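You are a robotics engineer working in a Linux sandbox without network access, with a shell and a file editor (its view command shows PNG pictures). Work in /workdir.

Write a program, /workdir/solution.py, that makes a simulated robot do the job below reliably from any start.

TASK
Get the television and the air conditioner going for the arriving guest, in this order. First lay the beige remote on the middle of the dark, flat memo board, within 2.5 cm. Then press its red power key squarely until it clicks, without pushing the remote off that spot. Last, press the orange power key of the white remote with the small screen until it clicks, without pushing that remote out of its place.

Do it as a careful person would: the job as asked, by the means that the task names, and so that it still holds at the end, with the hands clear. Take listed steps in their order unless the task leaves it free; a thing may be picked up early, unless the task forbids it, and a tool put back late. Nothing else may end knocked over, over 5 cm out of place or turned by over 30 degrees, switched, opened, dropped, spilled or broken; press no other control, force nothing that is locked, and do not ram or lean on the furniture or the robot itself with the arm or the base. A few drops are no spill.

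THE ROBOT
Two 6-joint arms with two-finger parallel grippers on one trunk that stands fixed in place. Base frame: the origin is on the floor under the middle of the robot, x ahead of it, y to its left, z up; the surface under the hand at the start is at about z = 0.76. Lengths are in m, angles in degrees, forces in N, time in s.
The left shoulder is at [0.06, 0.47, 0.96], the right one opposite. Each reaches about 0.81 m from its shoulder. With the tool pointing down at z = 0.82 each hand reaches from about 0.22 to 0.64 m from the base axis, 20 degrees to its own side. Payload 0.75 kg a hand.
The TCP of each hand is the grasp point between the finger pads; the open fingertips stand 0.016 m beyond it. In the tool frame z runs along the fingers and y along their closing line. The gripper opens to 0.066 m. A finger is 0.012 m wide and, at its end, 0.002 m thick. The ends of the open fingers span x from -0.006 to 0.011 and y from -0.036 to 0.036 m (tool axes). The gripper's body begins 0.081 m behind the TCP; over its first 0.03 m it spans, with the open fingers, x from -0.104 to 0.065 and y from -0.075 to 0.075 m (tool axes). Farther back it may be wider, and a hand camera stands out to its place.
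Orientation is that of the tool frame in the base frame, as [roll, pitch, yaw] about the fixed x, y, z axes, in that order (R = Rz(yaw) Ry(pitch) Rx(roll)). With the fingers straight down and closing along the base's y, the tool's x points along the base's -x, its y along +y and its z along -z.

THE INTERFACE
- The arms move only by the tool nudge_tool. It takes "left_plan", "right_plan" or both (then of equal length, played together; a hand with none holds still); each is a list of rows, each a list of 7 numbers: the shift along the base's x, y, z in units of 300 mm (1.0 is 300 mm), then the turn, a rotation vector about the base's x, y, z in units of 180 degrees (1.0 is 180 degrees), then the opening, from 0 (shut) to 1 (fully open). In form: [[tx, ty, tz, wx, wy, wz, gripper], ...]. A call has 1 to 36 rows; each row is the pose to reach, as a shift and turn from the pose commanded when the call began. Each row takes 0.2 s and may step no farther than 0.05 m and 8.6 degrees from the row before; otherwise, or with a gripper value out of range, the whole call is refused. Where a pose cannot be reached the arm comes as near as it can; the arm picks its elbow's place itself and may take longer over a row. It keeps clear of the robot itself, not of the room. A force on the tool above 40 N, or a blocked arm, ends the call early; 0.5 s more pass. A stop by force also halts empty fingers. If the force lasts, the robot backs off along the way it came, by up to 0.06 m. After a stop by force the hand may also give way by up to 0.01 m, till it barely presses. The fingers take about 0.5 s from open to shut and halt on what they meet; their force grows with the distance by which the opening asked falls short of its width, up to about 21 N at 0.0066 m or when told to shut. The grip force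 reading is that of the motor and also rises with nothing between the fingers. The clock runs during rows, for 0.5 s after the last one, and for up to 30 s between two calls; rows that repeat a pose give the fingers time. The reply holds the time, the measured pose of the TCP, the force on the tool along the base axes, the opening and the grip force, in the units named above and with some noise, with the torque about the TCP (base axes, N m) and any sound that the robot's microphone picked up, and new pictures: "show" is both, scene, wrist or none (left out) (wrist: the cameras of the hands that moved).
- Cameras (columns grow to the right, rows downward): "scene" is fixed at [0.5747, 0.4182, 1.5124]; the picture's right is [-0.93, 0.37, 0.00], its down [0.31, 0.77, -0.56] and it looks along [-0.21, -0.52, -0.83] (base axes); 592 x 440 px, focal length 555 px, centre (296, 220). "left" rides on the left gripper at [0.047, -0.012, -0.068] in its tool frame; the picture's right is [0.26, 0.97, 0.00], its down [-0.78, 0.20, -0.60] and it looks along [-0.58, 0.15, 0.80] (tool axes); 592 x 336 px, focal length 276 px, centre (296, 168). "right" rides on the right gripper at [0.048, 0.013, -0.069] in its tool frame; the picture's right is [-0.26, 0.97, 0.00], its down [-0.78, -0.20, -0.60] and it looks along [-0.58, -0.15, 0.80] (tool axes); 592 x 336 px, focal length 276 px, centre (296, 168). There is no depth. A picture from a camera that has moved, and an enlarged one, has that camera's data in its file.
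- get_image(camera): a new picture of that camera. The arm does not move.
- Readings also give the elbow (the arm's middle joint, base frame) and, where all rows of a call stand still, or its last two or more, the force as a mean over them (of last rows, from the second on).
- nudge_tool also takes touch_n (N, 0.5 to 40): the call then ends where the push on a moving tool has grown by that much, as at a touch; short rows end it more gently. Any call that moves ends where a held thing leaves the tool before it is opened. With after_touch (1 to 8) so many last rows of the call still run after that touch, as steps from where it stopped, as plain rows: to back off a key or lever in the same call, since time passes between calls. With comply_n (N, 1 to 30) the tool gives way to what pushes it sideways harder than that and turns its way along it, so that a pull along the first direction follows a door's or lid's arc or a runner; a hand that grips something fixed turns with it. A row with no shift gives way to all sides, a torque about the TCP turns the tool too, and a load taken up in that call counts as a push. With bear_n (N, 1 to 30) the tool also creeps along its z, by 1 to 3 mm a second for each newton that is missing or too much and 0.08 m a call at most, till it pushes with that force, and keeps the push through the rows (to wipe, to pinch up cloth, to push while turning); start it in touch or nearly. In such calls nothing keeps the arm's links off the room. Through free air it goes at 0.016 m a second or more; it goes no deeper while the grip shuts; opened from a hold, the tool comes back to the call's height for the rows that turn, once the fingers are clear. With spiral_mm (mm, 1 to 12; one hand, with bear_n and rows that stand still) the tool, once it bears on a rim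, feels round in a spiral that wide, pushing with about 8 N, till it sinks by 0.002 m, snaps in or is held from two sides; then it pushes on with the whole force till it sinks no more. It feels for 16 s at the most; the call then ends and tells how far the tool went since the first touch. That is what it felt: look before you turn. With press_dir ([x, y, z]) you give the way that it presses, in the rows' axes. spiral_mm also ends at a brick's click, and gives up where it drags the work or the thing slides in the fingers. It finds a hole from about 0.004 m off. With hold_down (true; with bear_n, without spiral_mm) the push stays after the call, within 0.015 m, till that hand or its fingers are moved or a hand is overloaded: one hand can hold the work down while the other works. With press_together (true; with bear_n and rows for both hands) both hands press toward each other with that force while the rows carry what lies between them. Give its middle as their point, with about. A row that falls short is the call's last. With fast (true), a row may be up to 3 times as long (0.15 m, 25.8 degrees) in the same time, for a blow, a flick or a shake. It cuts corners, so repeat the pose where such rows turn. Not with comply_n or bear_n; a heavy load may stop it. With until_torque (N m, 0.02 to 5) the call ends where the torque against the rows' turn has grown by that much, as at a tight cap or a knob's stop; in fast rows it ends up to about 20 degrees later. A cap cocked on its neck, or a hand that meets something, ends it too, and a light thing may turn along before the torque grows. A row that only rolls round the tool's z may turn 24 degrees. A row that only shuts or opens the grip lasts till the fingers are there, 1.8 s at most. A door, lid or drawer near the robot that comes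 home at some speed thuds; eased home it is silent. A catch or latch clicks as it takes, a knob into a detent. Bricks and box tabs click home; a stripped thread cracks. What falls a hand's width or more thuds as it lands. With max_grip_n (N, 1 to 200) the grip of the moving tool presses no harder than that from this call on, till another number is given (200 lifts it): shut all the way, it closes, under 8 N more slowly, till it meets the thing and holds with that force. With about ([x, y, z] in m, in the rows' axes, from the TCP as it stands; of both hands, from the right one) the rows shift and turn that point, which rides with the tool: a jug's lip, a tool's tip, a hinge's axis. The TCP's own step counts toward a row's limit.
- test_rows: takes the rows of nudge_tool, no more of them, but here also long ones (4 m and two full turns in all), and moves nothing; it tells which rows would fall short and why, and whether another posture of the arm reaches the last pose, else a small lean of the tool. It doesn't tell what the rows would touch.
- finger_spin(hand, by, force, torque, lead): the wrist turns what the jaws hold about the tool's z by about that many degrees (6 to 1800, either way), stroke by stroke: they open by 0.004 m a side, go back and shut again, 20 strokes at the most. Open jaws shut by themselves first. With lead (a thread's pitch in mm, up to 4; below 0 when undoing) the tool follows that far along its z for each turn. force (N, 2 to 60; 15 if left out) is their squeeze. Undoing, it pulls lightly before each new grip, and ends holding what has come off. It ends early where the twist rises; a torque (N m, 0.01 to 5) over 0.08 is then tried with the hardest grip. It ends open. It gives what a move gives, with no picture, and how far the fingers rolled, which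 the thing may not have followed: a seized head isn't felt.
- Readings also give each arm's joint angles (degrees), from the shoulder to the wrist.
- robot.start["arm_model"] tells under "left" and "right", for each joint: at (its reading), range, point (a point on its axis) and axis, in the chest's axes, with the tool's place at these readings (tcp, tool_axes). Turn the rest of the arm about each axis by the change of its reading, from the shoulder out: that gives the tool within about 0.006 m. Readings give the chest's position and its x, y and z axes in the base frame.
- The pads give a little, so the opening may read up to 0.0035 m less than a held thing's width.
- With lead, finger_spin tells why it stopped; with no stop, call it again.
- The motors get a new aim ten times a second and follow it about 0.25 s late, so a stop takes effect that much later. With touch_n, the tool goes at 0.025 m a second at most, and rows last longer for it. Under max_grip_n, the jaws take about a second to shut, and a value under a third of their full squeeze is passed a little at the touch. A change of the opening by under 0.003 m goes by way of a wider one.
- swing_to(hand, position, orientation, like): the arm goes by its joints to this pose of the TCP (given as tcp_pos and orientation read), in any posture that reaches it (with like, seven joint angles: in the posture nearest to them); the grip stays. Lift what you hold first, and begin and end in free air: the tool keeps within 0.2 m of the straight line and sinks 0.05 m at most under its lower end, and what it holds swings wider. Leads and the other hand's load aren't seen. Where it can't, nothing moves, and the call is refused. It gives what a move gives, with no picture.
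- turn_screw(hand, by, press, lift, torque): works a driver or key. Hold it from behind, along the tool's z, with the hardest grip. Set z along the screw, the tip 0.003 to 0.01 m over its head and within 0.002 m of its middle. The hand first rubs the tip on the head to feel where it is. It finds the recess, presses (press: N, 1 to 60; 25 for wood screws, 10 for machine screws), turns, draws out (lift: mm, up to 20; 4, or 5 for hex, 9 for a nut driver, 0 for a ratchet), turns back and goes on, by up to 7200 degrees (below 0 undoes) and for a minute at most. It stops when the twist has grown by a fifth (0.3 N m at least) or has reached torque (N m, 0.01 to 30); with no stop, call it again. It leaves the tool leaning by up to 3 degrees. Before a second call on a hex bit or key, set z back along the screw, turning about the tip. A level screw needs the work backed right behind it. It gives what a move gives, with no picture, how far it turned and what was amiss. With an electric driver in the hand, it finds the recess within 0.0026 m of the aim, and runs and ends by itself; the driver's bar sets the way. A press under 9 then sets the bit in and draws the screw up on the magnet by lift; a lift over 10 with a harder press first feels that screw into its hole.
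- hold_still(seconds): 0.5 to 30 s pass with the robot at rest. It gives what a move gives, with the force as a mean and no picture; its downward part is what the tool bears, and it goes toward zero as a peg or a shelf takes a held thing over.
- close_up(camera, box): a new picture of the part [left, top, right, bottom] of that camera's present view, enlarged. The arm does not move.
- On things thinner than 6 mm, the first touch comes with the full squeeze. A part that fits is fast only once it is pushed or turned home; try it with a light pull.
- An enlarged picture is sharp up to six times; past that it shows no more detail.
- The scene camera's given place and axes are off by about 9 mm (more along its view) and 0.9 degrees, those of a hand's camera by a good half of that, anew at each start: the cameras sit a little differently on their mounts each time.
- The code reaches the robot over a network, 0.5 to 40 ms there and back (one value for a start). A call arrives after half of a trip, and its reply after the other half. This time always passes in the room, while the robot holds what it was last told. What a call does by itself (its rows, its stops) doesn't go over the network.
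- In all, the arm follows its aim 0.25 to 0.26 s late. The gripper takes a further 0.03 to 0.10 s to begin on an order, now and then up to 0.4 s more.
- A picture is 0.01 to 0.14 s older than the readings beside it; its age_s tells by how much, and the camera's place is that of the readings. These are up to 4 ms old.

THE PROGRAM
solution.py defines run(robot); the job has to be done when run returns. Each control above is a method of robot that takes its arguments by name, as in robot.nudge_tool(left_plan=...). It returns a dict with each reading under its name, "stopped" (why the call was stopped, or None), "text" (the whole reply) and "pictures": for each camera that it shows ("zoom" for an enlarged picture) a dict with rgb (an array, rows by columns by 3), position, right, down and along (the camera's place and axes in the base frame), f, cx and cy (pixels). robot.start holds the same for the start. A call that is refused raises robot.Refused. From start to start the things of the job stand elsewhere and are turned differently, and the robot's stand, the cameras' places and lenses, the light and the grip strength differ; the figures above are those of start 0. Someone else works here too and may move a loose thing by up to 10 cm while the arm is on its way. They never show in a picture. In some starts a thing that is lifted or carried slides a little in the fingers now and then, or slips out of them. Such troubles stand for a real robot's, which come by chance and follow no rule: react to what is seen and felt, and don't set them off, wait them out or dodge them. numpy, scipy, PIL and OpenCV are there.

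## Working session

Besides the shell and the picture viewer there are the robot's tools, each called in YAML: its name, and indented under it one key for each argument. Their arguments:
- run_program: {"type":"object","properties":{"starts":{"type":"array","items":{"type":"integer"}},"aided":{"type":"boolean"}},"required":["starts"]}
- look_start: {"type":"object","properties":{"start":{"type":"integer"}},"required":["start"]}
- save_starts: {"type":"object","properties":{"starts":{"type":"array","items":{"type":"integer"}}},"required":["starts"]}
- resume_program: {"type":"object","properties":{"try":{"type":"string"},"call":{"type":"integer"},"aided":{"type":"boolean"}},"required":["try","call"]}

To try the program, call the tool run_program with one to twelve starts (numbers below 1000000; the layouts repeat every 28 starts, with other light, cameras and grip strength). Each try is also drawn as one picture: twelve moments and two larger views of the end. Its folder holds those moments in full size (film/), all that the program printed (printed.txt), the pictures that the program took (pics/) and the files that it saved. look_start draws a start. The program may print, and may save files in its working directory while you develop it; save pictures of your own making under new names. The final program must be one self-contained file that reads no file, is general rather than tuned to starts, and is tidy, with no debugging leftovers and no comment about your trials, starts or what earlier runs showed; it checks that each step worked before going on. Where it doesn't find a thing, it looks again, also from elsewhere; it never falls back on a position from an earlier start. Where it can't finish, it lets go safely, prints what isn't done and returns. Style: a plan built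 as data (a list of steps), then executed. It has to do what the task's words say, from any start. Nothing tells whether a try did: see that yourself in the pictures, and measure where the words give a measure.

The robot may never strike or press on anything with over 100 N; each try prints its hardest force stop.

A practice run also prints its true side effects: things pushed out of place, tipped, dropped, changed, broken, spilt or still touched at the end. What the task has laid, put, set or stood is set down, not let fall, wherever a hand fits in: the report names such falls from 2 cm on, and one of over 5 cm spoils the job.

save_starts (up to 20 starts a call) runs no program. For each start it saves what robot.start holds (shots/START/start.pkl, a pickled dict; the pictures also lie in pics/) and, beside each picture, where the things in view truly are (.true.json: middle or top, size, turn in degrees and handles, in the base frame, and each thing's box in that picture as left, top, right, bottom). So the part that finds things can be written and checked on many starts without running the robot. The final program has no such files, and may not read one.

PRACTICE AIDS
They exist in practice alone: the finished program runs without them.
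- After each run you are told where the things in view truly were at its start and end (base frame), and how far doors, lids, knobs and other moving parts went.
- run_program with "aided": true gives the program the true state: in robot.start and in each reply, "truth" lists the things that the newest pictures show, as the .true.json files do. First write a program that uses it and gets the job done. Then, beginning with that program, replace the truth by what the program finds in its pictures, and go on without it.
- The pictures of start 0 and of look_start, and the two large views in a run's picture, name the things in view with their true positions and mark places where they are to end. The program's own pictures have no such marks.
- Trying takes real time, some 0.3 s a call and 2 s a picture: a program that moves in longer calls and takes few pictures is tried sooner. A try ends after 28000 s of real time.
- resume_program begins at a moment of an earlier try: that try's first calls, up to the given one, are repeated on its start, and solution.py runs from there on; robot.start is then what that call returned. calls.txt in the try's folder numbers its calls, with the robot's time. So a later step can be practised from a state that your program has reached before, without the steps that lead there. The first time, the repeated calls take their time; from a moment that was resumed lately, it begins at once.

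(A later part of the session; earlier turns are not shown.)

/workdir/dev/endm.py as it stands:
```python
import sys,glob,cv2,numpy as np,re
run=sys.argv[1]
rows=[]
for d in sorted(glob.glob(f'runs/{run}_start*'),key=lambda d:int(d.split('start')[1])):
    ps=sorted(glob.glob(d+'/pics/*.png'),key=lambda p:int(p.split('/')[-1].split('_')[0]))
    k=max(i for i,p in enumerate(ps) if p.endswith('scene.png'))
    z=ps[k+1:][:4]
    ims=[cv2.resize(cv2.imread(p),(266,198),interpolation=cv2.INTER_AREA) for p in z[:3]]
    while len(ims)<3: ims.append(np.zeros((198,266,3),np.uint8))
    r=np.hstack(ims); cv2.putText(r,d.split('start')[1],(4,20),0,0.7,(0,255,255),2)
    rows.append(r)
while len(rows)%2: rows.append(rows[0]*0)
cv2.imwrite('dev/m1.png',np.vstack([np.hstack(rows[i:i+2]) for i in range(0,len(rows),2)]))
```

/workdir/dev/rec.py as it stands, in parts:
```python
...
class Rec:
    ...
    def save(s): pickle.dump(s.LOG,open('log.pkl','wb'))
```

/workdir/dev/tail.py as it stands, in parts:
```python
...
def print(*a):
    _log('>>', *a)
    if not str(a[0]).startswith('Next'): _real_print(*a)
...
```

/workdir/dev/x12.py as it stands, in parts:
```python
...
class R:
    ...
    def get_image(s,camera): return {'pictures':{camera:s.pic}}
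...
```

run_program:
  starts: [327,328,329,330,331,332,333,334,335]

```text
start 327: the program ran to its end; ended at 230 s after 109 calls; force stops 0; side effects: none; picture: runs/037_start327/film.png
truly, at the start (base frame, m): TV remote middle [0.448, -0.185, 0.768], turned 90.0 degrees; memo board middle [0.596, -0.059, 0.764], turned -81.0 degrees; TV power key middle [0.511, -0.195, 0.776], slid to -0.0 (shut 0.0, open 0.002); air conditioner power key middle [0.536, 0.081, 0.778], slid to -0.0 (shut 0.0, open 0.002); air conditioner remote middle [0.507, 0.069, 0.769], turned 95.0 degrees; lid middle [0.35, 0.17, 0.931], turned 70.0 degrees; lid middle [0.345, 0.24, 0.931], turned 85.0 degrees; water bottle middle [0.35, 0.17, 0.847], turned 70.0 degrees; night light middle [0.315, 0.01, 0.835], turned 90.0 degrees; lid middle [0.35, 0.31, 0.931], turned 100.0 degrees; water bottle middle [0.345, 0.24, 0.847], turned 85.0 degrees; TV remote key 0 middle [0.412, -0.185, 0.776], slid to -0.0 (shut 0.0, open 0.002); TV remote key 9 middle [0.429, -0.196, 0.776], slid to -0.0 (shut 0.0, open 0.002); TV remote key 8 middle [0.429, -0.185, 0.776], slid to -0.0 (shut 0.0, open 0.002); TV remote key 7 middle [0.429, -0.173, 0.776], slid to -0.0 (shut 0.0, open 0.002); TV remote key 6 middle [0.446, -0.196, 0.776], slid to -0.0 (shut 0.0, open 0.002)
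truly, at the end (base frame, m): TV remote middle [0.595, -0.063, 0.775], turned -41.0 degrees; memo board middle [0.596, -0.059, 0.764], turned -81.0 degrees; TV power key middle [0.546, -0.104, 0.784], slid to -0.0 (shut 0.0, open 0.002); air conditioner power key middle [0.536, 0.081, 0.778], slid to -0.0 (shut 0.0, open 0.002); air conditioner remote middle [0.507, 0.069, 0.769], turned 95.0 degrees; lid middle [0.35, 0.31, 0.931], turned 100.0 degrees; water bottle middle [0.345, 0.38, 0.847], turned 115.0 degrees; lid middle [0.345, 0.24, 0.931], turned 85.0 degrees; water bottle middle [0.35, 0.31, 0.847], turned 100.0 degrees; lid middle [0.35, 0.17, 0.931], turned 70.0 degrees; water bottle middle [0.345, 0.24, 0.847], turned 85.0 degrees; wooden tray middle [0.46, -0.465, 0.791], turned 90.0 degrees; water bottle middle [0.35, 0.17, 0.847], turned 70.0 degrees
truly, parts that move: TV power key slides from 0 (shut) to 2 (open) mm: -0 at the start, -0 to 1.5 on the way, -0 at the end; air conditioner power key slides from 0 (shut) to 2 (open) mm: -0 at the start, -0 to 1.5 on the way, -0 at the end; TV remote key 0 slides from 0 (shut) to 2 (open) mm: -0 at the start, -0 to -0 on the way, -0 at the end; TV remote key 9 slides from 0 (shut) to 2 (open) mm: -0 at the start, -0 to -0 on the way, -0 at the end; TV remote key 8 slides from 0 (shut) to 2 (open) mm: -0 at the start, -0 to -0 on the way, -0 at the end; TV remote key 7 slides from 0 (shut) to 2 (open) mm: -0 at the start, -0 to -0 on the way, -0 at the end; TV remote key 6 slides from 0 (shut) to 2 (open) mm: -0 at the start, -0 to -0 on the way, -0 at the end; warmer key slides from 0 (shut) to 2 (open) mm: -0 at the start, -0 to -0 on the way, -0 at the end
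Next: align the hands with the scene camera
Next: lay the beige remote on the middle of the memo board
Next: press the red power key of the beige remote
Next: press the orange power key of the white remote
Done: the beige remote lies on the memo board and both power keys have clicked.

start 328: the program ran to its end; ended at 229 s after 106 calls; force stops 0; side effects: none; picture: runs/037_start328/film.png
truly, at the start (base frame, m): TV remote middle [0.612, -0.141, 0.768], turned 90.0 degrees; memo board middle [0.432, 0.014, 0.764], turned -99.0 degrees; TV power key middle [0.675, -0.152, 0.776], slid to -0.0 (shut 0.0, open 0.002); air conditioner power key middle [0.605, 0.128, 0.778], slid to -0.0 (shut 0.0, open 0.002); air conditioner remote middle [0.611, 0.097, 0.769], turned 173.0 degrees; lid middle [0.35, 0.22, 0.931], turned 70.0 degrees; lid middle [0.345, 0.29, 0.931], turned 85.0 degrees; water bottle middle [0.35, 0.22, 0.847], turned 70.0 degrees; lid middle [0.35, 0.36, 0.931], turned 100.0 degrees; water bottle middle [0.345, 0.29, 0.847], turned 85.0 degrees; night light middle [0.315, 0.06, 0.835], turned 90.0 degrees; water bottle middle [0.35, 0.36, 0.847], turned 100.0 degrees; lid middle [0.345, 0.43, 0.931], turned 115.0 degrees; water bottle middle [0.345, 0.43, 0.847], turned 115.0 degrees; display light key middle [0.607, 0.149, 0.778], slid to -0.0 (shut 0.0, open 0.002); swing key middle [0.603, 0.109, 0.778], slid to -0.0 (shut 0.0, open 0.002)
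truly, at the end (base frame, m): TV remote middle [0.431, 0.013, 0.775], turned 141.0 degrees; memo board middle [0.432, 0.014, 0.764], turned -99.0 degrees; TV power key middle [0.479, 0.055, 0.784], slid to -0.0 (shut 0.0, open 0.002); air conditioner power key middle [0.605, 0.128, 0.778], slid to -0.0 (shut 0.0, open 0.002); air conditioner remote middle [0.611, 0.097, 0.769], turned 173.0 degrees; lid middle [0.345, 0.43, 0.931], turned 115.0 degrees; lid middle [0.35, 0.36, 0.931], turned 100.0 degrees; lid middle [0.345, 0.29, 0.931], turned 85.0 degrees; lid middle [0.355, 0.54, 0.867], turned 90.0 degrees; water bottle middle [0.345, 0.43, 0.847], turned 115.0 degrees; water bottle middle [0.35, 0.36, 0.847], turned 100.0 degrees; tea tin middle [0.355, 0.54, 0.816], turned 90.0 degrees; lid middle [0.35, 0.22, 0.931], turned 70.0 degrees; water bottle middle [0.345, 0.29, 0.847], turned 85.0 degrees; water bottle middle [0.35, 0.22, 0.847], turned 70.0 degrees; mug middle [0.42, 0.67, 0.807], turned 60.0 degrees
truly, parts that move: TV power key slides from 0 (shut) to 2 (open) mm: -0 at the start, -0 to 1.5 on the way, -0 at the end; air conditioner power key slides from 0 (shut) to 2 (open) mm: -0 at the start, -0 to 1.5 on the way, -0 at the end; display light key slides from 0 (shut) to 2 (open) mm: -0 at the start, -0 to -0 on the way, -0 at the end; swing key slides from 0 (shut) to 2 (open) mm: -0 at the start, -0 to -0 on the way, -0 at the end; TV remote key 3 slides from 0 (shut) to 2 (open) mm: -0 at the start, -0 to -0 on the way, -0 at the end; TV remote key 0 slides from 0 (shut) to 2 (open) mm: -0 at the start, -0 to -0 on the way, -0 at the end; TV remote key 9 slides from 0 (shut) to 2 (open) mm: -0 at the start, -0 to -0 on the way, -0 at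 the end; TV remote key 8 slides from 0 (shut) to 2 (open) mm: -0 at the start, -0 to -0 on the way, -0 at the end
Next: align the hands with the scene camera
Next: lay the beige remote on the middle of the memo board
Next: press the red power key of the beige remote
Next: press the orange power key of the white remote
Done: the beige remote lies on the memo board and both power keys have clicked.

start 329: the program ran to its end; ended at 402 s after 212 calls; force stops 0; side effects: none; picture: runs/037_start329/film.png
truly, at the start (base frame, m): TV remote middle [0.582, -0.163, 0.768], turned 90.0 degrees; memo board middle [0.53, -0.018, 0.764], turned 99.0 degrees; TV power key middle [0.645, -0.174, 0.776], slid to -0.0 (shut 0.0, open 0.002); air conditioner power key middle [0.567, 0.12, 0.778], slid to -0.0 (shut 0.0, open 0.002); air conditioner remote middle [0.574, 0.151, 0.769], turned -30.0 degrees; lid middle [0.4, 0.22, 0.931], turned 70.0 degrees; night light middle [0.365, 0.06, 0.835], turned 90.0 degrees; lid middle [0.395, 0.29, 0.931], turned 85.0 degrees; water bottle middle [0.4, 0.22, 0.847], turned 70.0 degrees; water bottle middle [0.395, 0.29, 0.847], turned 85.0 degrees; lid middle [0.4, 0.36, 0.931], turned 100.0 degrees; sleep key middle [0.54, 0.111, 0.778], slid to -0.0 (shut 0.0, open 0.002); mode key middle [0.551, 0.13, 0.778], slid to -0.0 (shut 0.0, open 0.002); display light key middle [0.557, 0.102, 0.778], slid to -0.0 (shut 0.0, open 0.002); fan speed key middle [0.56, 0.146, 0.778], slid to -0.0 (shut 0.0, open 0.002); water bottle middle [0.4, 0.36, 0.847], turned 100.0 degrees
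truly, at the end (base frame, m): TV remote middle [0.541, -0.022, 0.775], turned -71.0 degrees; memo board middle [0.53, -0.018, 0.764], turned 99.0 degrees; TV power key middle [0.478, -0.032, 0.784], slid to -0.0 (shut 0.0, open 0.002); air conditioner power key middle [0.568, 0.12, 0.778], slid to -0.0 (shut 0.0, open 0.002); air conditioner remote middle [0.574, 0.151, 0.769], turned -30.0 degrees; lid middle [0.395, 0.29, 0.931], turned 85.0 degrees; water bottle middle [0.4, 0.36, 0.847], turned 100.0 degrees; lid middle [0.4, 0.22, 0.931], turned 70.0 degrees; water bottle middle [0.395, 0.29, 0.847], turned 85.0 degrees; water bottle middle [0.4, 0.22, 0.847], turned 70.0 degrees
truly, parts that move: TV power key slides from 0 (shut) to 2 (open) mm: -0 at the start, -0 to 1.5 on the way, -0 at the end; air conditioner power key slides from 0 (shut) to 2 (open) mm: -0 at the start, -0 to 1.5 on the way, -0 at the end; sleep key slides from 0 (shut) to 2 (open) mm: -0 at the start, -0 to -0 on the way, -0 at the end; mode key slides from 0 (shut) to 2 (open) mm: -0 at the start, -0 to -0 on the way, -0 at the end; display light key slides from 0 (shut) to 2 (open) mm: -0 at the start, -0 to -0 on the way, -0 at the end; fan speed key slides from 0 (shut) to 2 (open) mm: -0 at the start, -0 to -0 on the way, -0 at the end; TV remote key 0 slides from 0 (shut) to 2 (open) mm: -0 at the start, -0 to -0 on the way, -0 at the end; TV remote key 7 slides from 0 (shut) to 2 (open) mm: -0 at the start, -0 to -0 on the way, -0 at the end
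Next: align the hands with the scene camera
Next: lay the beige remote on the middle of the memo board
Next: lay the beige remote on the middle of the memo board
Setback: the fingers don't get down beside the beige remote
Next: lay the beige remote on the middle of the memo board
Setback: the right arm was stopped: stopped in row 2 (right hand): the held thing left the tool; the commanded pose is now the measured one
Next: lay the beige remote on the middle of the memo board
Next: press the red power key of the beige remote
Next: press the orange power key of the white remote
Done: the beige remote lies on the memo board and both power keys have clicked.

start 330: the program ran to its end; ended at 215 s after 104 calls; force stops 0; side effects: none; picture: runs/037_start330/film.png
truly, at the start (base frame, m): TV remote middle [0.619, -0.129, 0.768], turned 90.0 degrees; memo board middle [0.504, -0.04, 0.764], turned -89.0 degrees; TV power key middle [0.682, -0.14, 0.776], slid to -0.0 (shut 0.0, open 0.002); air conditioner power key middle [0.432, 0.167, 0.778], slid to -0.0 (shut 0.0, open 0.002); air conditioner remote middle [0.436, 0.136, 0.769], turned 170.0 degrees; lid middle [0.35, 0.22, 0.931], turned 70.0 degrees; night light middle [0.315, 0.06, 0.835], turned 90.0 degrees; lid middle [0.345, 0.29, 0.931], turned 85.0 degrees; water bottle middle [0.35, 0.22, 0.847], turned 70.0 degrees; warmer key middle [0.425, 0.13, 0.778], slid to -0.0 (shut 0.0, open 0.002); swing key middle [0.429, 0.148, 0.778], slid to -0.0 (shut 0.0, open 0.002); water bottle middle [0.345, 0.29, 0.847], turned 85.0 degrees; cooler key middle [0.444, 0.126, 0.778], slid to -0.0 (shut 0.0, open 0.002); fan speed key middle [0.447, 0.145, 0.778], slid to -0.0 (shut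 0.0, open 0.002); display light key middle [0.436, 0.188, 0.778], slid to -0.0 (shut 0.0, open 0.002); mode key middle [0.451, 0.164, 0.778], slid to -0.0 (shut 0.0, open 0.002)
truly, at the end (base frame, m): TV remote middle [0.509, -0.038, 0.775], turned 71.0 degrees; memo board middle [0.504, -0.04, 0.764], turned -89.0 degrees; TV power key middle [0.565, -0.068, 0.784], slid to -0.0 (shut 0.0, open 0.002); air conditioner power key middle [0.432, 0.167, 0.778], slid to -0.0 (shut 0.0, open 0.002); air conditioner remote middle [0.436, 0.136, 0.769], turned 170.0 degrees; lid middle [0.345, 0.29, 0.931], turned 85.0 degrees; water bottle middle [0.35, 0.36, 0.847], turned 100.0 degrees; lid middle [0.35, 0.22, 0.931], turned 70.0 degrees; water bottle middle [0.345, 0.29, 0.847], turned 85.0 degrees; water bottle middle [0.35, 0.22, 0.847], turned 70.0 degrees; wooden tray middle [0.46, -0.415, 0.791], turned 90.0 degrees
truly, parts that move: TV power key slides from 0 (shut) to 2 (open) mm: -0 at the start, -0 to 1.5 on the way, -0 at the end; air conditioner power key slides from 0 (shut) to 2 (open) mm: -0 at the start, -0 to 1.5 on the way, -0 at the end; warmer key slides from 0 (shut) to 2 (open) mm: -0 at the start, -0 to -0 on the way, -0 at the end; swing key slides from 0 (shut) to 2 (open) mm: -0 at the start, -0 to -0 on the way, -0 at the end; cooler key slides from 0 (shut) to 2 (open) mm: -0 at the start, -0 to -0 on the way, -0 at the end; fan speed key slides from 0 (shut) to 2 (open) mm: -0 at the start, -0 to -0 on the way, -0 at the end; display light key slides from 0 (shut) to 2 (open) mm: -0 at the start, -0 to -0 on the way, -0 at the end; mode key slides from 0 (shut) to 2 (open) mm: -0 at the start, -0 to -0 on the way, -0 at the end
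Next: align the hands with the scene camera
Next: lay the beige remote on the middle of the memo board
Next: press the red power key of the beige remote
Next: press the orange power key of the white remote
Done: the beige remote lies on the memo board and both power keys have clicked.

start 331: the program ran to its end; ended at 278 s after 137 calls; force stops 0; side effects: none; picture: runs/037_start331/film.png
truly, at the start (base frame, m): TV remote middle [0.539, -0.173, 0.768], turned 90.0 degrees; memo board middle [0.511, 0.007, 0.764], turned -179.0 degrees; air conditioner power key middle [0.455, 0.153, 0.778], slid to -0.0 (shut 0.0, open 0.002); air conditioner remote middle [0.486, 0.157, 0.769], turned -100.0 degrees; lid middle [0.35, 0.22, 0.931], turned 70.0 degrees; lid middle [0.345, 0.29, 0.931], turned 85.0 degrees; night light middle [0.315, 0.06, 0.835], turned 90.0 degrees; water bottle middle [0.35, 0.22, 0.847], turned 70.0 degrees; lid middle [0.35, 0.36, 0.931], turned 100.0 degrees; water bottle middle [0.345, 0.29, 0.847], turned 85.0 degrees; display light key middle [0.434, 0.157, 0.778], slid to -0.0 (shut 0.0, open 0.002); sleep key middle [0.437, 0.176, 0.778], slid to -0.0 (shut 0.0, open 0.002); mode key middle [0.458, 0.172, 0.778], slid to -0.0 (shut 0.0, open 0.002); swing key middle [0.473, 0.15, 0.778], slid to -0.0 (shut 0.0, open 0.002); fan speed key middle [0.477, 0.168, 0.778], slid to -0.0 (shut 0.0, open 0.002); water bottle middle [0.35, 0.36, 0.847], turned 100.0 degrees
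truly, at the end (base frame, m): TV remote middle [0.516, 0.01, 0.775], turned 170.0 degrees; memo board middle [0.511, 0.007, 0.764], turned -179.0 degrees; TV power key middle [0.538, 0.07, 0.784], slid to -0.0 (shut 0.0, open 0.002); air conditioner power key middle [0.454, 0.153, 0.778], slid to -0.0 (shut 0.0, open 0.002); air conditioner remote middle [0.486, 0.157, 0.769], turned -100.0 degrees; lid middle [0.345, 0.29, 0.931], turned 85.0 degrees; water bottle middle [0.35, 0.36, 0.847], turned 100.0 degrees; lid middle [0.35, 0.22, 0.931], turned 70.0 degrees; water bottle middle [0.345, 0.29, 0.847], turned 85.0 degrees; water bottle middle [0.35, 0.22, 0.847], turned 70.0 degrees; wooden tray middle [0.46, -0.415, 0.791], turned 90.0 degrees
truly, parts that move: air conditioner power key slides from 0 (shut) to 2 (open) mm: -0 at the start, -0 to 1.5 on the way, -0 at the end; display light key slides from 0 (shut) to 2 (open) mm: -0 at the start, -0 to -0 on the way, -0 at the end; sleep key slides from 0 (shut) to 2 (open) mm: -0 at the start, -0 to -0 on the way, -0 at the end; mode key slides from 0 (shut) to 2 (open) mm: -0 at the start, -0 to -0 on the way, -0 at the end; swing key slides from 0 (shut) to 2 (open) mm: -0 at the start, -0 to -0 on the way, -0 at the end; fan speed key slides from 0 (shut) to 2 (open) mm: -0 at the start, -0 to -0 on the way, -0 at the end; TV power key slides from 0 (shut) to 2 (open) mm: -0 at the start, -0 to 1.5 on the way, -0 at the end; TV remote key 7 slides from 0 (shut) to 2 (open) mm: -0 at the start, -0 to -0 on the way, -0 at the end
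Next: align the hands with the scene camera
Next: lay the beige remote on the middle of the memo board
Next: lay the beige remote on the middle of the memo board
Next: press the red power key of the beige remote
Next: press the orange power key of the white remote
Done: the beige remote lies on the memo board and both power keys have clicked.

start 332: the program ran to its end; ended at 278 s after 137 calls; force stops 0; side effects: none; picture: runs/037_start332/film.png
truly, at the start (base frame, m): TV remote middle [0.579, -0.064, 0.768], turned 90.0 degrees; memo board middle [0.391, 0.106, 0.764], turned -161.0 degrees; air conditioner power key middle [0.616, 0.229, 0.778], slid to -0.0 (shut 0.0, open 0.002); air conditioner remote middle [0.585, 0.224, 0.769], turned 82.0 degrees; lid middle [0.35, 0.32, 0.931], turned 70.0 degrees; night light middle [0.315, 0.16, 0.835], turned 90.0 degrees; lid middle [0.345, 0.39, 0.931], turned 85.0 degrees; water bottle middle [0.35, 0.32, 0.847], turned 70.0 degrees; water bottle middle [0.345, 0.39, 0.847], turned 85.0 degrees; lid middle [0.35, 0.46, 0.931], turned 100.0 degrees; wooden tray middle [0.46, -0.315, 0.791], turned 90.0 degrees; water bottle middle [0.35, 0.46, 0.847], turned 100.0 degrees; cooler key middle [0.576, 0.216, 0.778], slid to -0.0 (shut 0.0, open 0.002); channel down key middle [0.615, -0.075, 0.776], slid to -0.0 (shut 0.0, open 0.002); warmer key middle [0.578, 0.235, 0.778], slid to -0.0 (shut 0.0, open 0.002); last channel key middle [0.615, -0.064, 0.776], slid to -0.0 (shut 0.0, open 0.002)
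truly, at the end (base frame, m): TV remote middle [0.393, 0.108, 0.775], turned -172.0 degrees; memo board middle [0.391, 0.106, 0.764], turned -161.0 degrees; TV power key middle [0.394, 0.172, 0.784], slid to -0.0 (shut 0.0, open 0.002); air conditioner power key middle [0.616, 0.229, 0.778], slid to -0.0 (shut 0.0, open 0.002); air conditioner remote middle [0.585, 0.224, 0.769], turned 82.0 degrees; lid middle [0.345, 0.39, 0.931], turned 85.0 degrees; lid middle [0.35, 0.32, 0.931], turned 70.0 degrees; water bottle middle [0.345, 0.39, 0.847], turned 85.0 degrees; water bottle middle [0.35, 0.32, 0.847], turned 70.0 degrees; night light middle [0.315, 0.16, 0.835], turned 90.0 degrees; plain slipper middle [0.499, 0.49, 0.775]; wooden tray middle [0.46, -0.315, 0.791], turned 90.0 degrees
truly, parts that move: air conditioner power key slides from 0 (shut) to 2 (open) mm: -0 at the start, -0 to 1.5 on the way, -0 at the end; cooler key slides from 0 (shut) to 2 (open) mm: -0 at the start, -0 to -0 on the way, -0 at the end; channel down key slides from 0 (shut) to 2 (open) mm: -0 at the start, -0 to -0 on the way, -0 at the end; warmer key slides from 0 (shut) to 2 (open) mm: -0 at the start, -0 to -0 on the way, -0 at the end; last channel key slides from 0 (shut) to 2 (open) mm: -0 at the start, -0 to -0 on the way, -0 at the end; fan speed key slides from 0 (shut) to 2 (open) mm: -0 at the start, -0 to -0 on the way, -0 at the end; swing key slides from 0 (shut) to 2 (open) mm: -0 at the start, -0 to -0 on the way, -0 at the end; mode key slides from 0 (shut) to 2 (open) mm: -0 at the start, -0 to -0 on the way, -0 at the end
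Next: align the hands with the scene camera
Next: lay the beige remote on the middle of the memo board
Next: lay the beige remote on the middle of the memo board
Next: press the red power key of the beige remote
Next: press the orange power key of the white remote
Done: the beige remote lies on the memo board and both power keys have clicked.

start 333: the program ran to its end; ended at 215 s after 107 calls; force stops 0; side effects: none; picture: runs/037_start333/film.png
truly, at the start (base frame, m): TV remote middle [0.464, -0.074, 0.768], turned 90.0 degrees; memo board middle [0.464, 0.049, 0.764], turned 102.0 degrees; air conditioner power key middle [0.521, 0.218, 0.778], slid to -0.0 (shut 0.0, open 0.002); air conditioner remote middle [0.493, 0.203, 0.769], turned 101.0 degrees; lid middle [0.35, 0.27, 0.931], turned 70.0 degrees; lid middle [0.345, 0.34, 0.931], turned 85.0 degrees; night light middle [0.315, 0.11, 0.835], turned 90.0 degrees; water bottle middle [0.35, 0.27, 0.847], turned 70.0 degrees; lid middle [0.35, 0.41, 0.931], turned 100.0 degrees; water bottle middle [0.345, 0.34, 0.847], turned 85.0 degrees; TV remote key 0 middle [0.428, -0.074, 0.776], slid to -0.0 (shut 0.0, open 0.002); TV remote key 9 middle [0.445, -0.085, 0.776], slid to -0.0 (shut 0.0, open 0.002); TV remote key 6 middle [0.462, -0.085, 0.776], slid to -0.0 (shut 0.0, open 0.002); TV remote key 5 middle [0.462, -0.074, 0.776], slid to -0.0 (shut 0.0, open 0.002); cooler key middle [0.487, 0.192, 0.778], slid to -0.0 (shut 0.0, open 0.002); warmer key middle [0.483, 0.211, 0.778], slid to -0.0 (shut 0.0, open 0.002)
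truly, at the end (base frame, m): TV remote middle [0.469, 0.051, 0.775], turned 122.0 degrees; memo board middle [0.464, 0.049, 0.764], turned 102.0 degrees; TV power key middle [0.528, 0.075, 0.784], slid to -0.0 (shut 0.0, open 0.002); air conditioner power key middle [0.521, 0.218, 0.778], slid to -0.0 (shut 0.0, open 0.002); air conditioner remote middle [0.494, 0.203, 0.769], turned 101.0 degrees; lid middle [0.35, 0.41, 0.931], turned 100.0 degrees; lid middle [0.345, 0.34, 0.931], turned 85.0 degrees; lid middle [0.35, 0.27, 0.931], turned 70.0 degrees; water bottle middle [0.345, 0.48, 0.847], turned 115.0 degrees; water bottle middle [0.35, 0.41, 0.847], turned 100.0 degrees; water bottle middle [0.345, 0.34, 0.847], turned 85.0 degrees; water bottle middle [0.35, 0.27, 0.847], turned 70.0 degrees; wooden tray middle [0.46, -0.365, 0.791], turned 90.0 degrees; plain slipper middle [0.499, 0.44, 0.775]
truly, parts that move: air conditioner power key slides from 0 (shut) to 2 (open) mm: -0 at the start, -0 to 1.5 on the way, -0 at the end; TV remote key 0 slides from 0 (shut) to 2 (open) mm: -0 at the start, -0 to -0 on the way, -0 at the end; TV remote key 9 slides from 0 (shut) to 2 (open) mm: -0 at the start, -0 to -0 on the way, -0 at the end; TV remote key 6 slides from 0 (shut) to 2 (open) mm: -0 at the start, -0 to -0 on the way, -0 at the end; TV remote key 5 slides from 0 (shut) to 2 (open) mm: -0 at the start, -0 to -0 on the way, -0 at the end; cooler key slides from 0 (shut) to 2 (open) mm: -0 at the start, -0 to -0 on the way, -0 at the end; warmer key slides from 0 (shut) to 2 (open) mm: -0 at the start, -0 to -0 on the way, -0 at the end; fan speed key slides from 0 (shut) to 2 (open) mm: -0 at the start, -0 to -0 on the way, -0 at the end
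Next: align the hands with the scene camera
Next: lay the beige remote on the middle of the memo board
Next: press the red power key of the beige remote
Next: press the orange power key of the white remote
Done: the beige remote lies on the memo board and both power keys have clicked.

start 334: the program ran to its end; ended at 221 s after 107 calls; force stops 0; side effects: none; picture: runs/037_start334/film.png
truly, at the start (base frame, m): TV remote middle [0.62, -0.154, 0.768], turned 90.0 degrees; memo board middle [0.533, -0.006, 0.764], turned -72.0 degrees; air conditioner power key middle [0.394, 0.13, 0.778], slid to -0.0 (shut 0.0, open 0.002); air conditioner remote middle [0.424, 0.14, 0.769], turned -89.0 degrees; lid middle [0.4, 0.22, 0.931], turned 70.0 degrees; night light middle [0.365, 0.06, 0.835], turned 90.0 degrees; lid middle [0.395, 0.29, 0.931], turned 85.0 degrees; water bottle middle [0.4, 0.22, 0.847], turned 70.0 degrees; display light key middle [0.373, 0.13, 0.778], slid to -0.0 (shut 0.0, open 0.002); sleep key middle [0.373, 0.149, 0.778], slid to -0.0 (shut 0.0, open 0.002); mode key middle [0.394, 0.149, 0.778], slid to -0.0 (shut 0.0, open 0.002); swing key middle [0.413, 0.13, 0.778], slid to -0.0 (shut 0.0, open 0.002); fan speed key middle [0.413, 0.149, 0.778], slid to -0.0 (shut 0.0, open 0.002); warmer key middle [0.432, 0.131, 0.778], slid to -0.0 (shut 0.0, open 0.002); cooler key middle [0.432, 0.15, 0.778], slid to -0.0 (shut 0.0, open 0.002); water bottle middle [0.395, 0.29, 0.847], turned 85.0 degrees
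truly, at the end (base frame, m): TV remote middle [0.536, -0.005, 0.775], turned 166.0 degrees; memo board middle [0.533, -0.006, 0.764], turned -72.0 degrees; TV power key middle [0.561, 0.054, 0.784], slid to -0.0 (shut 0.0, open 0.002); air conditioner power key middle [0.394, 0.13, 0.778], slid to -0.0 (shut 0.0, open 0.002); air conditioner remote middle [0.424, 0.14, 0.769], turned -89.0 degrees; lid middle [0.4, 0.36, 0.931], turned 100.0 degrees; lid middle [0.395, 0.29, 0.931], turned 85.0 degrees; water bottle middle [0.4, 0.36, 0.847], turned 100.0 degrees; lid middle [0.4, 0.22, 0.931], turned 70.0 degrees; water bottle middle [0.395, 0.29, 0.847], turned 85.0 degrees; water bottle middle [0.4, 0.22, 0.847], turned 70.0 degrees
truly, parts that move: air conditioner power key slides from 0 (shut) to 2 (open) mm: -0 at the start, -0 to 1.5 on the way, -0 at the end; display light key slides from 0 (shut) to 2 (open) mm: -0 at the start, -0 to -0 on the way, -0 at the end; sleep key slides from 0 (shut) to 2 (open) mm: -0 at the start, -0 to -0 on the way, -0 at the end; mode key slides from 0 (shut) to 2 (open) mm: -0 at the start, -0 to -0 on the way, -0 at the end; swing key slides from 0 (shut) to 2 (open) mm: -0 at the start, -0 to -0 on the way, -0 at the end; fan speed key slides from 0 (shut) to 2 (open) mm: -0 at the start, -0 to -0 on the way, -0 at the end; warmer key slides from 0 (shut) to 2 (open) mm: -0 at the start, -0 to -0 on the way, -0 at the end; cooler key slides from 0 (shut) to 2 (open) mm: -0 at the start, -0 to -0 on the way, -0 at the end
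Next: align the hands with the scene camera
Next: lay the beige remote on the middle of the memo board
Next: press the red power key of the beige remote
Next: press the orange power key of the white remote
Done: the beige remote lies on the memo board and both power keys have clicked.

start 335: the program ran to its end; ended at 231 s after 108 calls; force stops 0; side effects: none; picture: runs/037_start335/film.png
truly, at the start (base frame, m): TV remote middle [0.412, -0.11, 0.768], turned 90.0 degrees; memo board middle [0.594, -0.087, 0.764], turned 147.0 degrees; TV power key middle [0.475, -0.121, 0.776], slid to -0.0 (shut 0.0, open 0.002); air conditioner power key middle [0.601, 0.157, 0.778], slid to -0.0 (shut 0.0, open 0.002); air conditioner remote middle [0.573, 0.142, 0.769], turned 101.0 degrees; lid middle [0.35, 0.22, 0.931], turned 70.0 degrees; night light middle [0.315, 0.06, 0.835], turned 90.0 degrees; lid middle [0.345, 0.29, 0.931], turned 85.0 degrees; water bottle middle [0.35, 0.22, 0.847], turned 70.0 degrees; water bottle middle [0.345, 0.29, 0.847], turned 85.0 degrees; lid middle [0.35, 0.36, 0.931], turned 100.0 degrees; water bottle middle [0.35, 0.36, 0.847], turned 100.0 degrees; TV remote key 0 middle [0.376, -0.11, 0.776], slid to -0.0 (shut 0.0, open 0.002); TV remote key 9 middle [0.393, -0.122, 0.776], slid to -0.0 (shut 0.0, open 0.002); TV remote key 8 middle [0.393, -0.11, 0.776], slid to -0.0 (shut 0.0, open 0.002); TV remote key 7 middle [0.393, -0.099, 0.776], slid to -0.0 (shut 0.0, open 0.002)
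truly, at the end (base frame, m): TV remote middle [0.595, -0.091, 0.775], turned -25.0 degrees; memo board middle [0.594, -0.087, 0.764], turned 147.0 degrees; TV power key middle [0.559, -0.143, 0.784], slid to -0.0 (shut 0.0, open 0.002); air conditioner power key middle [0.601, 0.157, 0.778], slid to -0.0 (shut 0.0, open 0.002); air conditioner remote middle [0.573, 0.142, 0.769], turned 101.0 degrees; lid middle [0.345, 0.43, 0.931], turned 115.0 degrees; lid middle [0.35, 0.36, 0.931], turned 100.0 degrees; lid middle [0.355, 0.54, 0.867], turned 90.0 degrees; lid middle [0.345, 0.29, 0.931], turned 85.0 degrees; water bottle middle [0.345, 0.43, 0.847], turned 115.0 degrees; water bottle middle [0.35, 0.36, 0.847], turned 100.0 degrees; tea tin middle [0.355, 0.54, 0.816], turned 90.0 degrees; lid middle [0.35, 0.22, 0.931], turned 70.0 degrees; water bottle middle [0.345, 0.29, 0.847], turned 85.0 degrees; water bottle middle [0.35, 0.22, 0.847], turned 70.0 degrees; mug middle [0.42, 0.67, 0.807], turned 60.0 degrees
truly, parts that move: TV power key slides from 0 (shut) to 2 (open) mm: -0 at the start, -0 to 1.5 on the way, -0 at the end; air conditioner power key slides from 0 (shut) to 2 (open) mm: -0 at the start, -0 to 1.5 on the way, -0 at the end; TV remote key 0 slides from 0 (shut) to 2 (open) mm: -0 at the start, -0 to -0 on the way, -0 at the end; TV remote key 9 slides from 0 (shut) to 2 (open) mm: -0 at the start, -0 to -0 on the way, -0 at the end; TV remote key 8 slides from 0 (shut) to 2 (open) mm: -0 at the start, -0 to -0 on the way, -0 at the end; TV remote key 7 slides from 0 (shut) to 2 (open) mm: -0 at the start, -0 to -0 on the way, -0 at the end; warmer key slides from 0 (shut) to 2 (open) mm: -0 at the start, -0 to -0 on the way, -0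 at the end; cooler key slides from 0 (shut) to 2 (open) mm: -0 at the start, -0 to -0 on the way, -0 at the end
Next: align the hands with the scene camera
Next: lay the beige remote on the middle of the memo board
Next: press the red power key of the beige remote
Next: press the orange power key of the white remote
Done: the beige remote lies on the memo board and both power keys have clicked.
```

```bash
cd /workdir && python3 dev/endm.py 037; for s in 036_start326 037_start332 037_start334; do echo $s; ls runs/$s/pics | grep png | tail -32 | tr '\n' ' '; echo; tail -48 runs/$s/calls.txt | tr '\n' ';'; echo; done
```

```text
036_start326
150_zoom.png 152_scene.png 153_zoom.png 154_zoom.png 155_zoom.png 161_right.png 163_right.png 165_right.png 169_right.png 178_right.png 181_right.png 185_right.png 201_scene.png 202_zoom.png 203_zoom.png 204_zoom.png 209_left.png 211_left.png 213_left.png 219_left.png 226_scene.png 227_zoom.png 228_zoom.png 229_zoom.png 232_left.png 234_left.png 237_left.png 244_left.png 250_scene.png 251_zoom.png 252_zoom.png 253_zoom.png 
172 352.2 s close_up;173 354.5 s close_up;174 357.3 s nudge_tool;175 361.8 s nudge_tool;176 363.8 s nudge_tool;177 363.8 s get_image;178 366.2 s nudge_tool;179 366.2 s get_image;180 368.4 s nudge_tool;181 368.5 s get_image;182 369.9 s nudge_tool;183 371.0 s nudge_tool;184 372.1 s nudge_tool;185 373.3 s nudge_tool;186 374.4 s nudge_tool;187 374.5 s get_image;188 376.0 s nudge_tool;189 377.8 s nudge_tool;190 379.1 s nudge_tool;191 381.5 s nudge_tool;192 386.4 s nudge_tool;193 386.5 s get_image;194 390.0 s close_up;195 394.1 s close_up;196 396.4 s close_up;197 401.5 s nudge_tool;198 403.4 s nudge_tool;199 403.5 s get_image;200 406.3 s nudge_tool;201 406.3 s get_image;202 408.5 s nudge_tool;203 408.5 s get_image;204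 409.9 s nudge_tool;205 411.1 s nudge_tool;206 412.2 s nudge_tool;207 413.4 s nudge_tool;208 414.5 s nudge_tool;209 415.6 s nudge_tool;210 415.7 s get_image;211 417.3 s nudge_tool;212 419.0 s nudge_tool;213 420.4 s nudge_tool;214 422.7 s nudge_tool;215 427.6 s nudge_tool;216 427.7 s get_image;217 431.2 s close_up;218 435.2 s close_up;219 437.3 s close_up;
037_start332
044_right.png 066_scene.png 067_zoom.png 068_zoom.png 070_zoom.png 076_right.png 078_right.png 080_right.png 085_right.png 094_right.png 097_right.png 102_right.png 119_scene.png 120_zoom.png 121_zoom.png 122_zoom.png 127_left.png 129_left.png 132_left.png 135_left.png 142_scene.png 143_zoom.png 144_zoom.png 145_zoom.png 149_left.png 151_left.png 153_left.png 157_left.png 164_scene.png 165_zoom.png 166_zoom.png 167_zoom.png 
90 184.5 s nudge_tool;91 186.7 s nudge_tool;92 192.0 s nudge_tool;93 193.1 s nudge_tool;94 193.2 s get_image;95 196.7 s close_up;96 200.6 s close_up;97 202.8 s close_up;98 205.6 s nudge_tool;99 210.1 s nudge_tool;100 212.3 s nudge_tool;101 212.3 s get_image;102 214.6 s nudge_tool;103 214.6 s get_image;104 216.7 s nudge_tool;105 216.8 s get_image;106 218.1 s nudge_tool;107 219.3 s nudge_tool;108 219.3 s get_image;109 220.9 s nudge_tool;110 222.6 s nudge_tool;111 224.0 s nudge_tool;112 226.1 s nudge_tool;113 231.0 s nudge_tool;114 231.1 s get_image;115 234.3 s close_up;116 238.3 s close_up;117 240.4 s close_up;118 245.5 s nudge_tool;119 247.6 s nudge_tool;120 247.6 s get_image;121 250.1 s nudge_tool;122 250.2 s get_image;123 252.3 s nudge_tool;124 252.3 s get_image;125 253.7 s nudge_tool;126 254.9 s nudge_tool;127 256.0 s nudge_tool;128 256.0 s get_image;129 257.6 s nudge_tool;130 259.3 s nudge_tool;131 260.7 s nudge_tool;132 263.0 s nudge_tool;133 268.0 s nudge_tool;134 268.0 s get_image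;135 271.5 s close_up;136 275.7 s close_up;137 277.8 s close_up;
037_start334
023_zoom.png 026_scene.png 027_zoom.png 028_zoom.png 030_zoom.png 036_right.png 038_right.png 040_right.png 044_right.png 055_right.png 058_right.png 062_right.png 079_scene.png 080_zoom.png 081_zoom.png 083_zoom.png 088_left.png 090_left.png 092_left.png 097_left.png 104_scene.png 105_zoom.png 106_zoom.png 107_zoom.png 113_left.png 115_left.png 117_left.png 122_left.png 130_scene.png 131_zoom.png 132_zoom.png 133_zoom.png 
60 127.3 s nudge_tool;61 127.3 s get_image;62 130.9 s close_up;63 135.3 s close_up;64 137.6 s close_up;65 140.2 s nudge_tool;66 145.2 s nudge_tool;67 147.1 s nudge_tool;68 147.1 s get_image;69 149.6 s nudge_tool;70 149.6 s get_image;71 151.9 s nudge_tool;72 151.9 s get_image;73 153.3 s nudge_tool;74 154.4 s nudge_tool;75 155.6 s nudge_tool;76 155.6 s get_image;77 157.2 s nudge_tool;78 158.9 s nudge_tool;79 160.2 s nudge_tool;80 162.4 s nudge_tool;81 167.5 s nudge_tool;82 167.5 s get_image;83 170.9 s close_up;84 175.2 s close_up;85 177.3 s close_up;86 183.2 s nudge_tool;87 184.6 s nudge_tool;88 186.7 s nudge_tool;89 186.7 s get_image;90 189.8 s nudge_tool;91 189.9 s get_image;92 192.5 s nudge_tool;93 192.6 s get_image;94 194.6 s nudge_tool;95 195.7 s nudge_tool;96 196.8 s nudge_tool;97 196.8 s get_image;98 198.4 s nudge_tool;99 200.2 s nudge_tool;100 201.5 s nudge_tool;101 204.0 s nudge_tool;102 209.4 s nudge_tool;103 211.3 s nudge_tool;104 211.3 s get_image;105 214.8 s close_up;106 218.9 s close_up;107 221.3 s close_up;
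```

View /workdir/runs/037_start329/film.png

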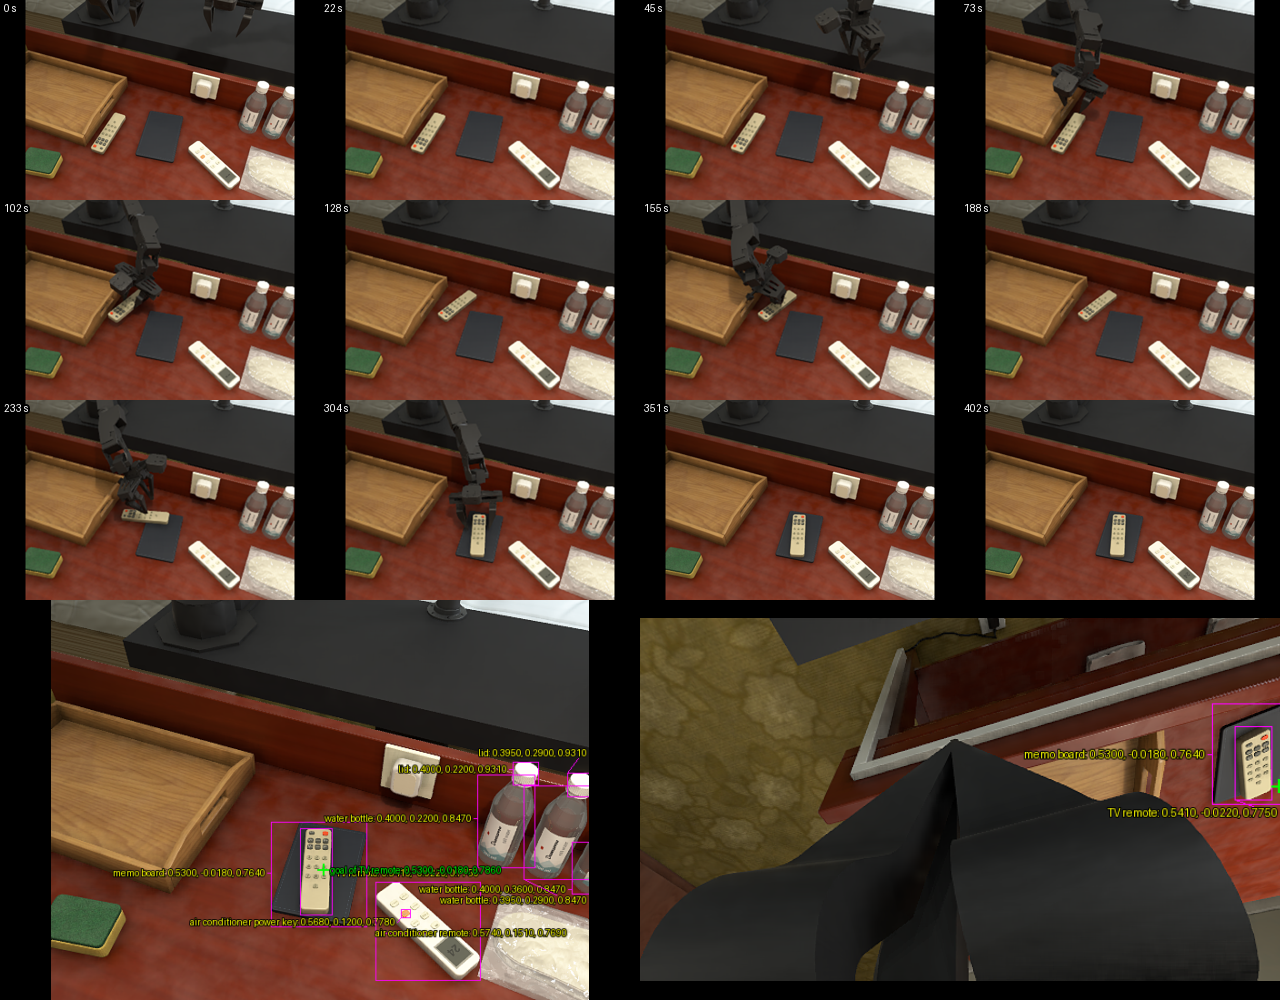

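```bash
cd /workdir && python3 - <<'E'
from PIL import Image, ImageDraw
items=[("036_start326","219_left"),("037_start332","135_left"),("037_start334","097_left")]
W=Image.new("RGB",(1776,336))
for i,(r,p) in enumerate(items):
    im=Image.open(f"runs/{r}/pics/{p}.png").convert("RGB"); ImageDraw.Draw(im).text((4,4),r,fill=(255,255,0)); W.paste(im,(592*i,0))
W.save("dev/m2.png")
E
```

```text
(no output)
```

View /workdir/dev/m2.png

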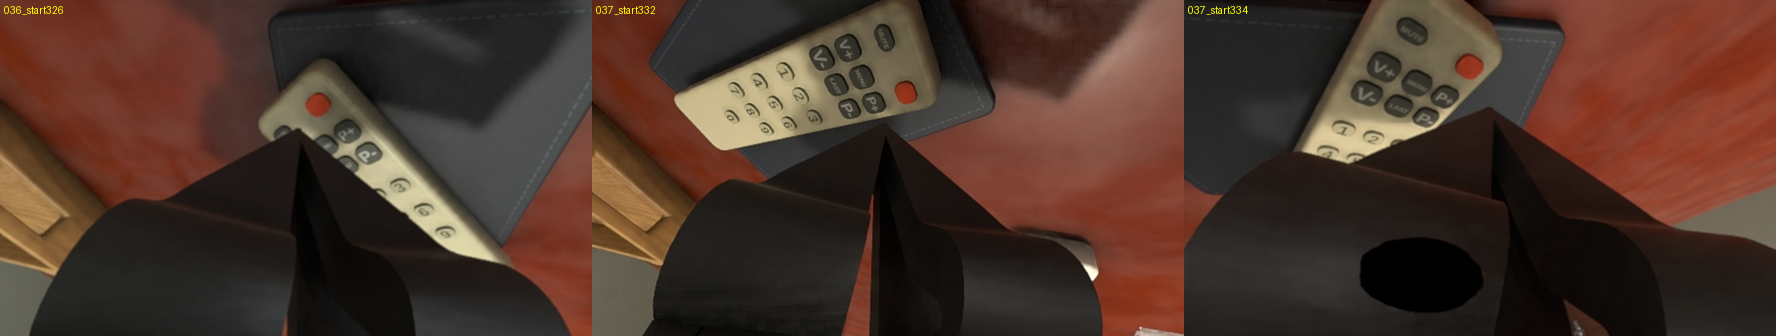

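View /workdir/dev/m1.png

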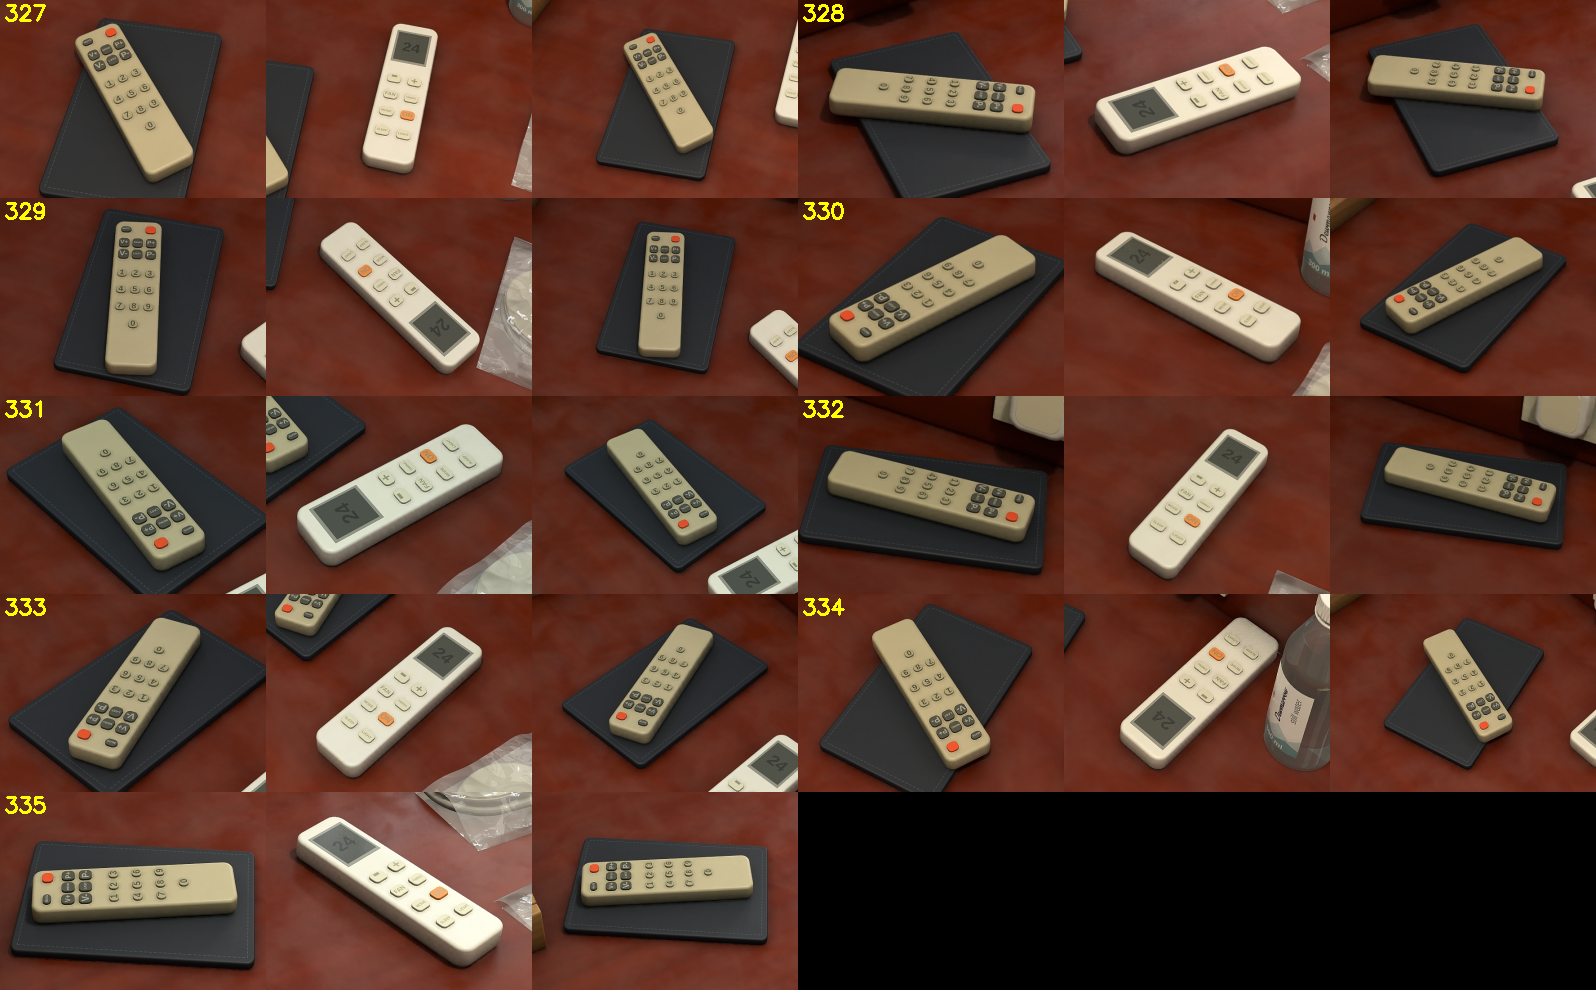

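```bash
cd /workdir && cmp solution.py dev/final_035.py && cat > solution.py <<'E'
def run(robot):
    print("heard:", robot.start.get("heard"))
    r = robot.get_image(camera="left")
    for t in r.get("truth", []):
        if "key" in str(t.get("name", t)) and ("power" in str(t) or "channel up" in str(t) or "mute" in str(t)):
            print(t)
E
echo probe in place
```

```text
probe in place
```

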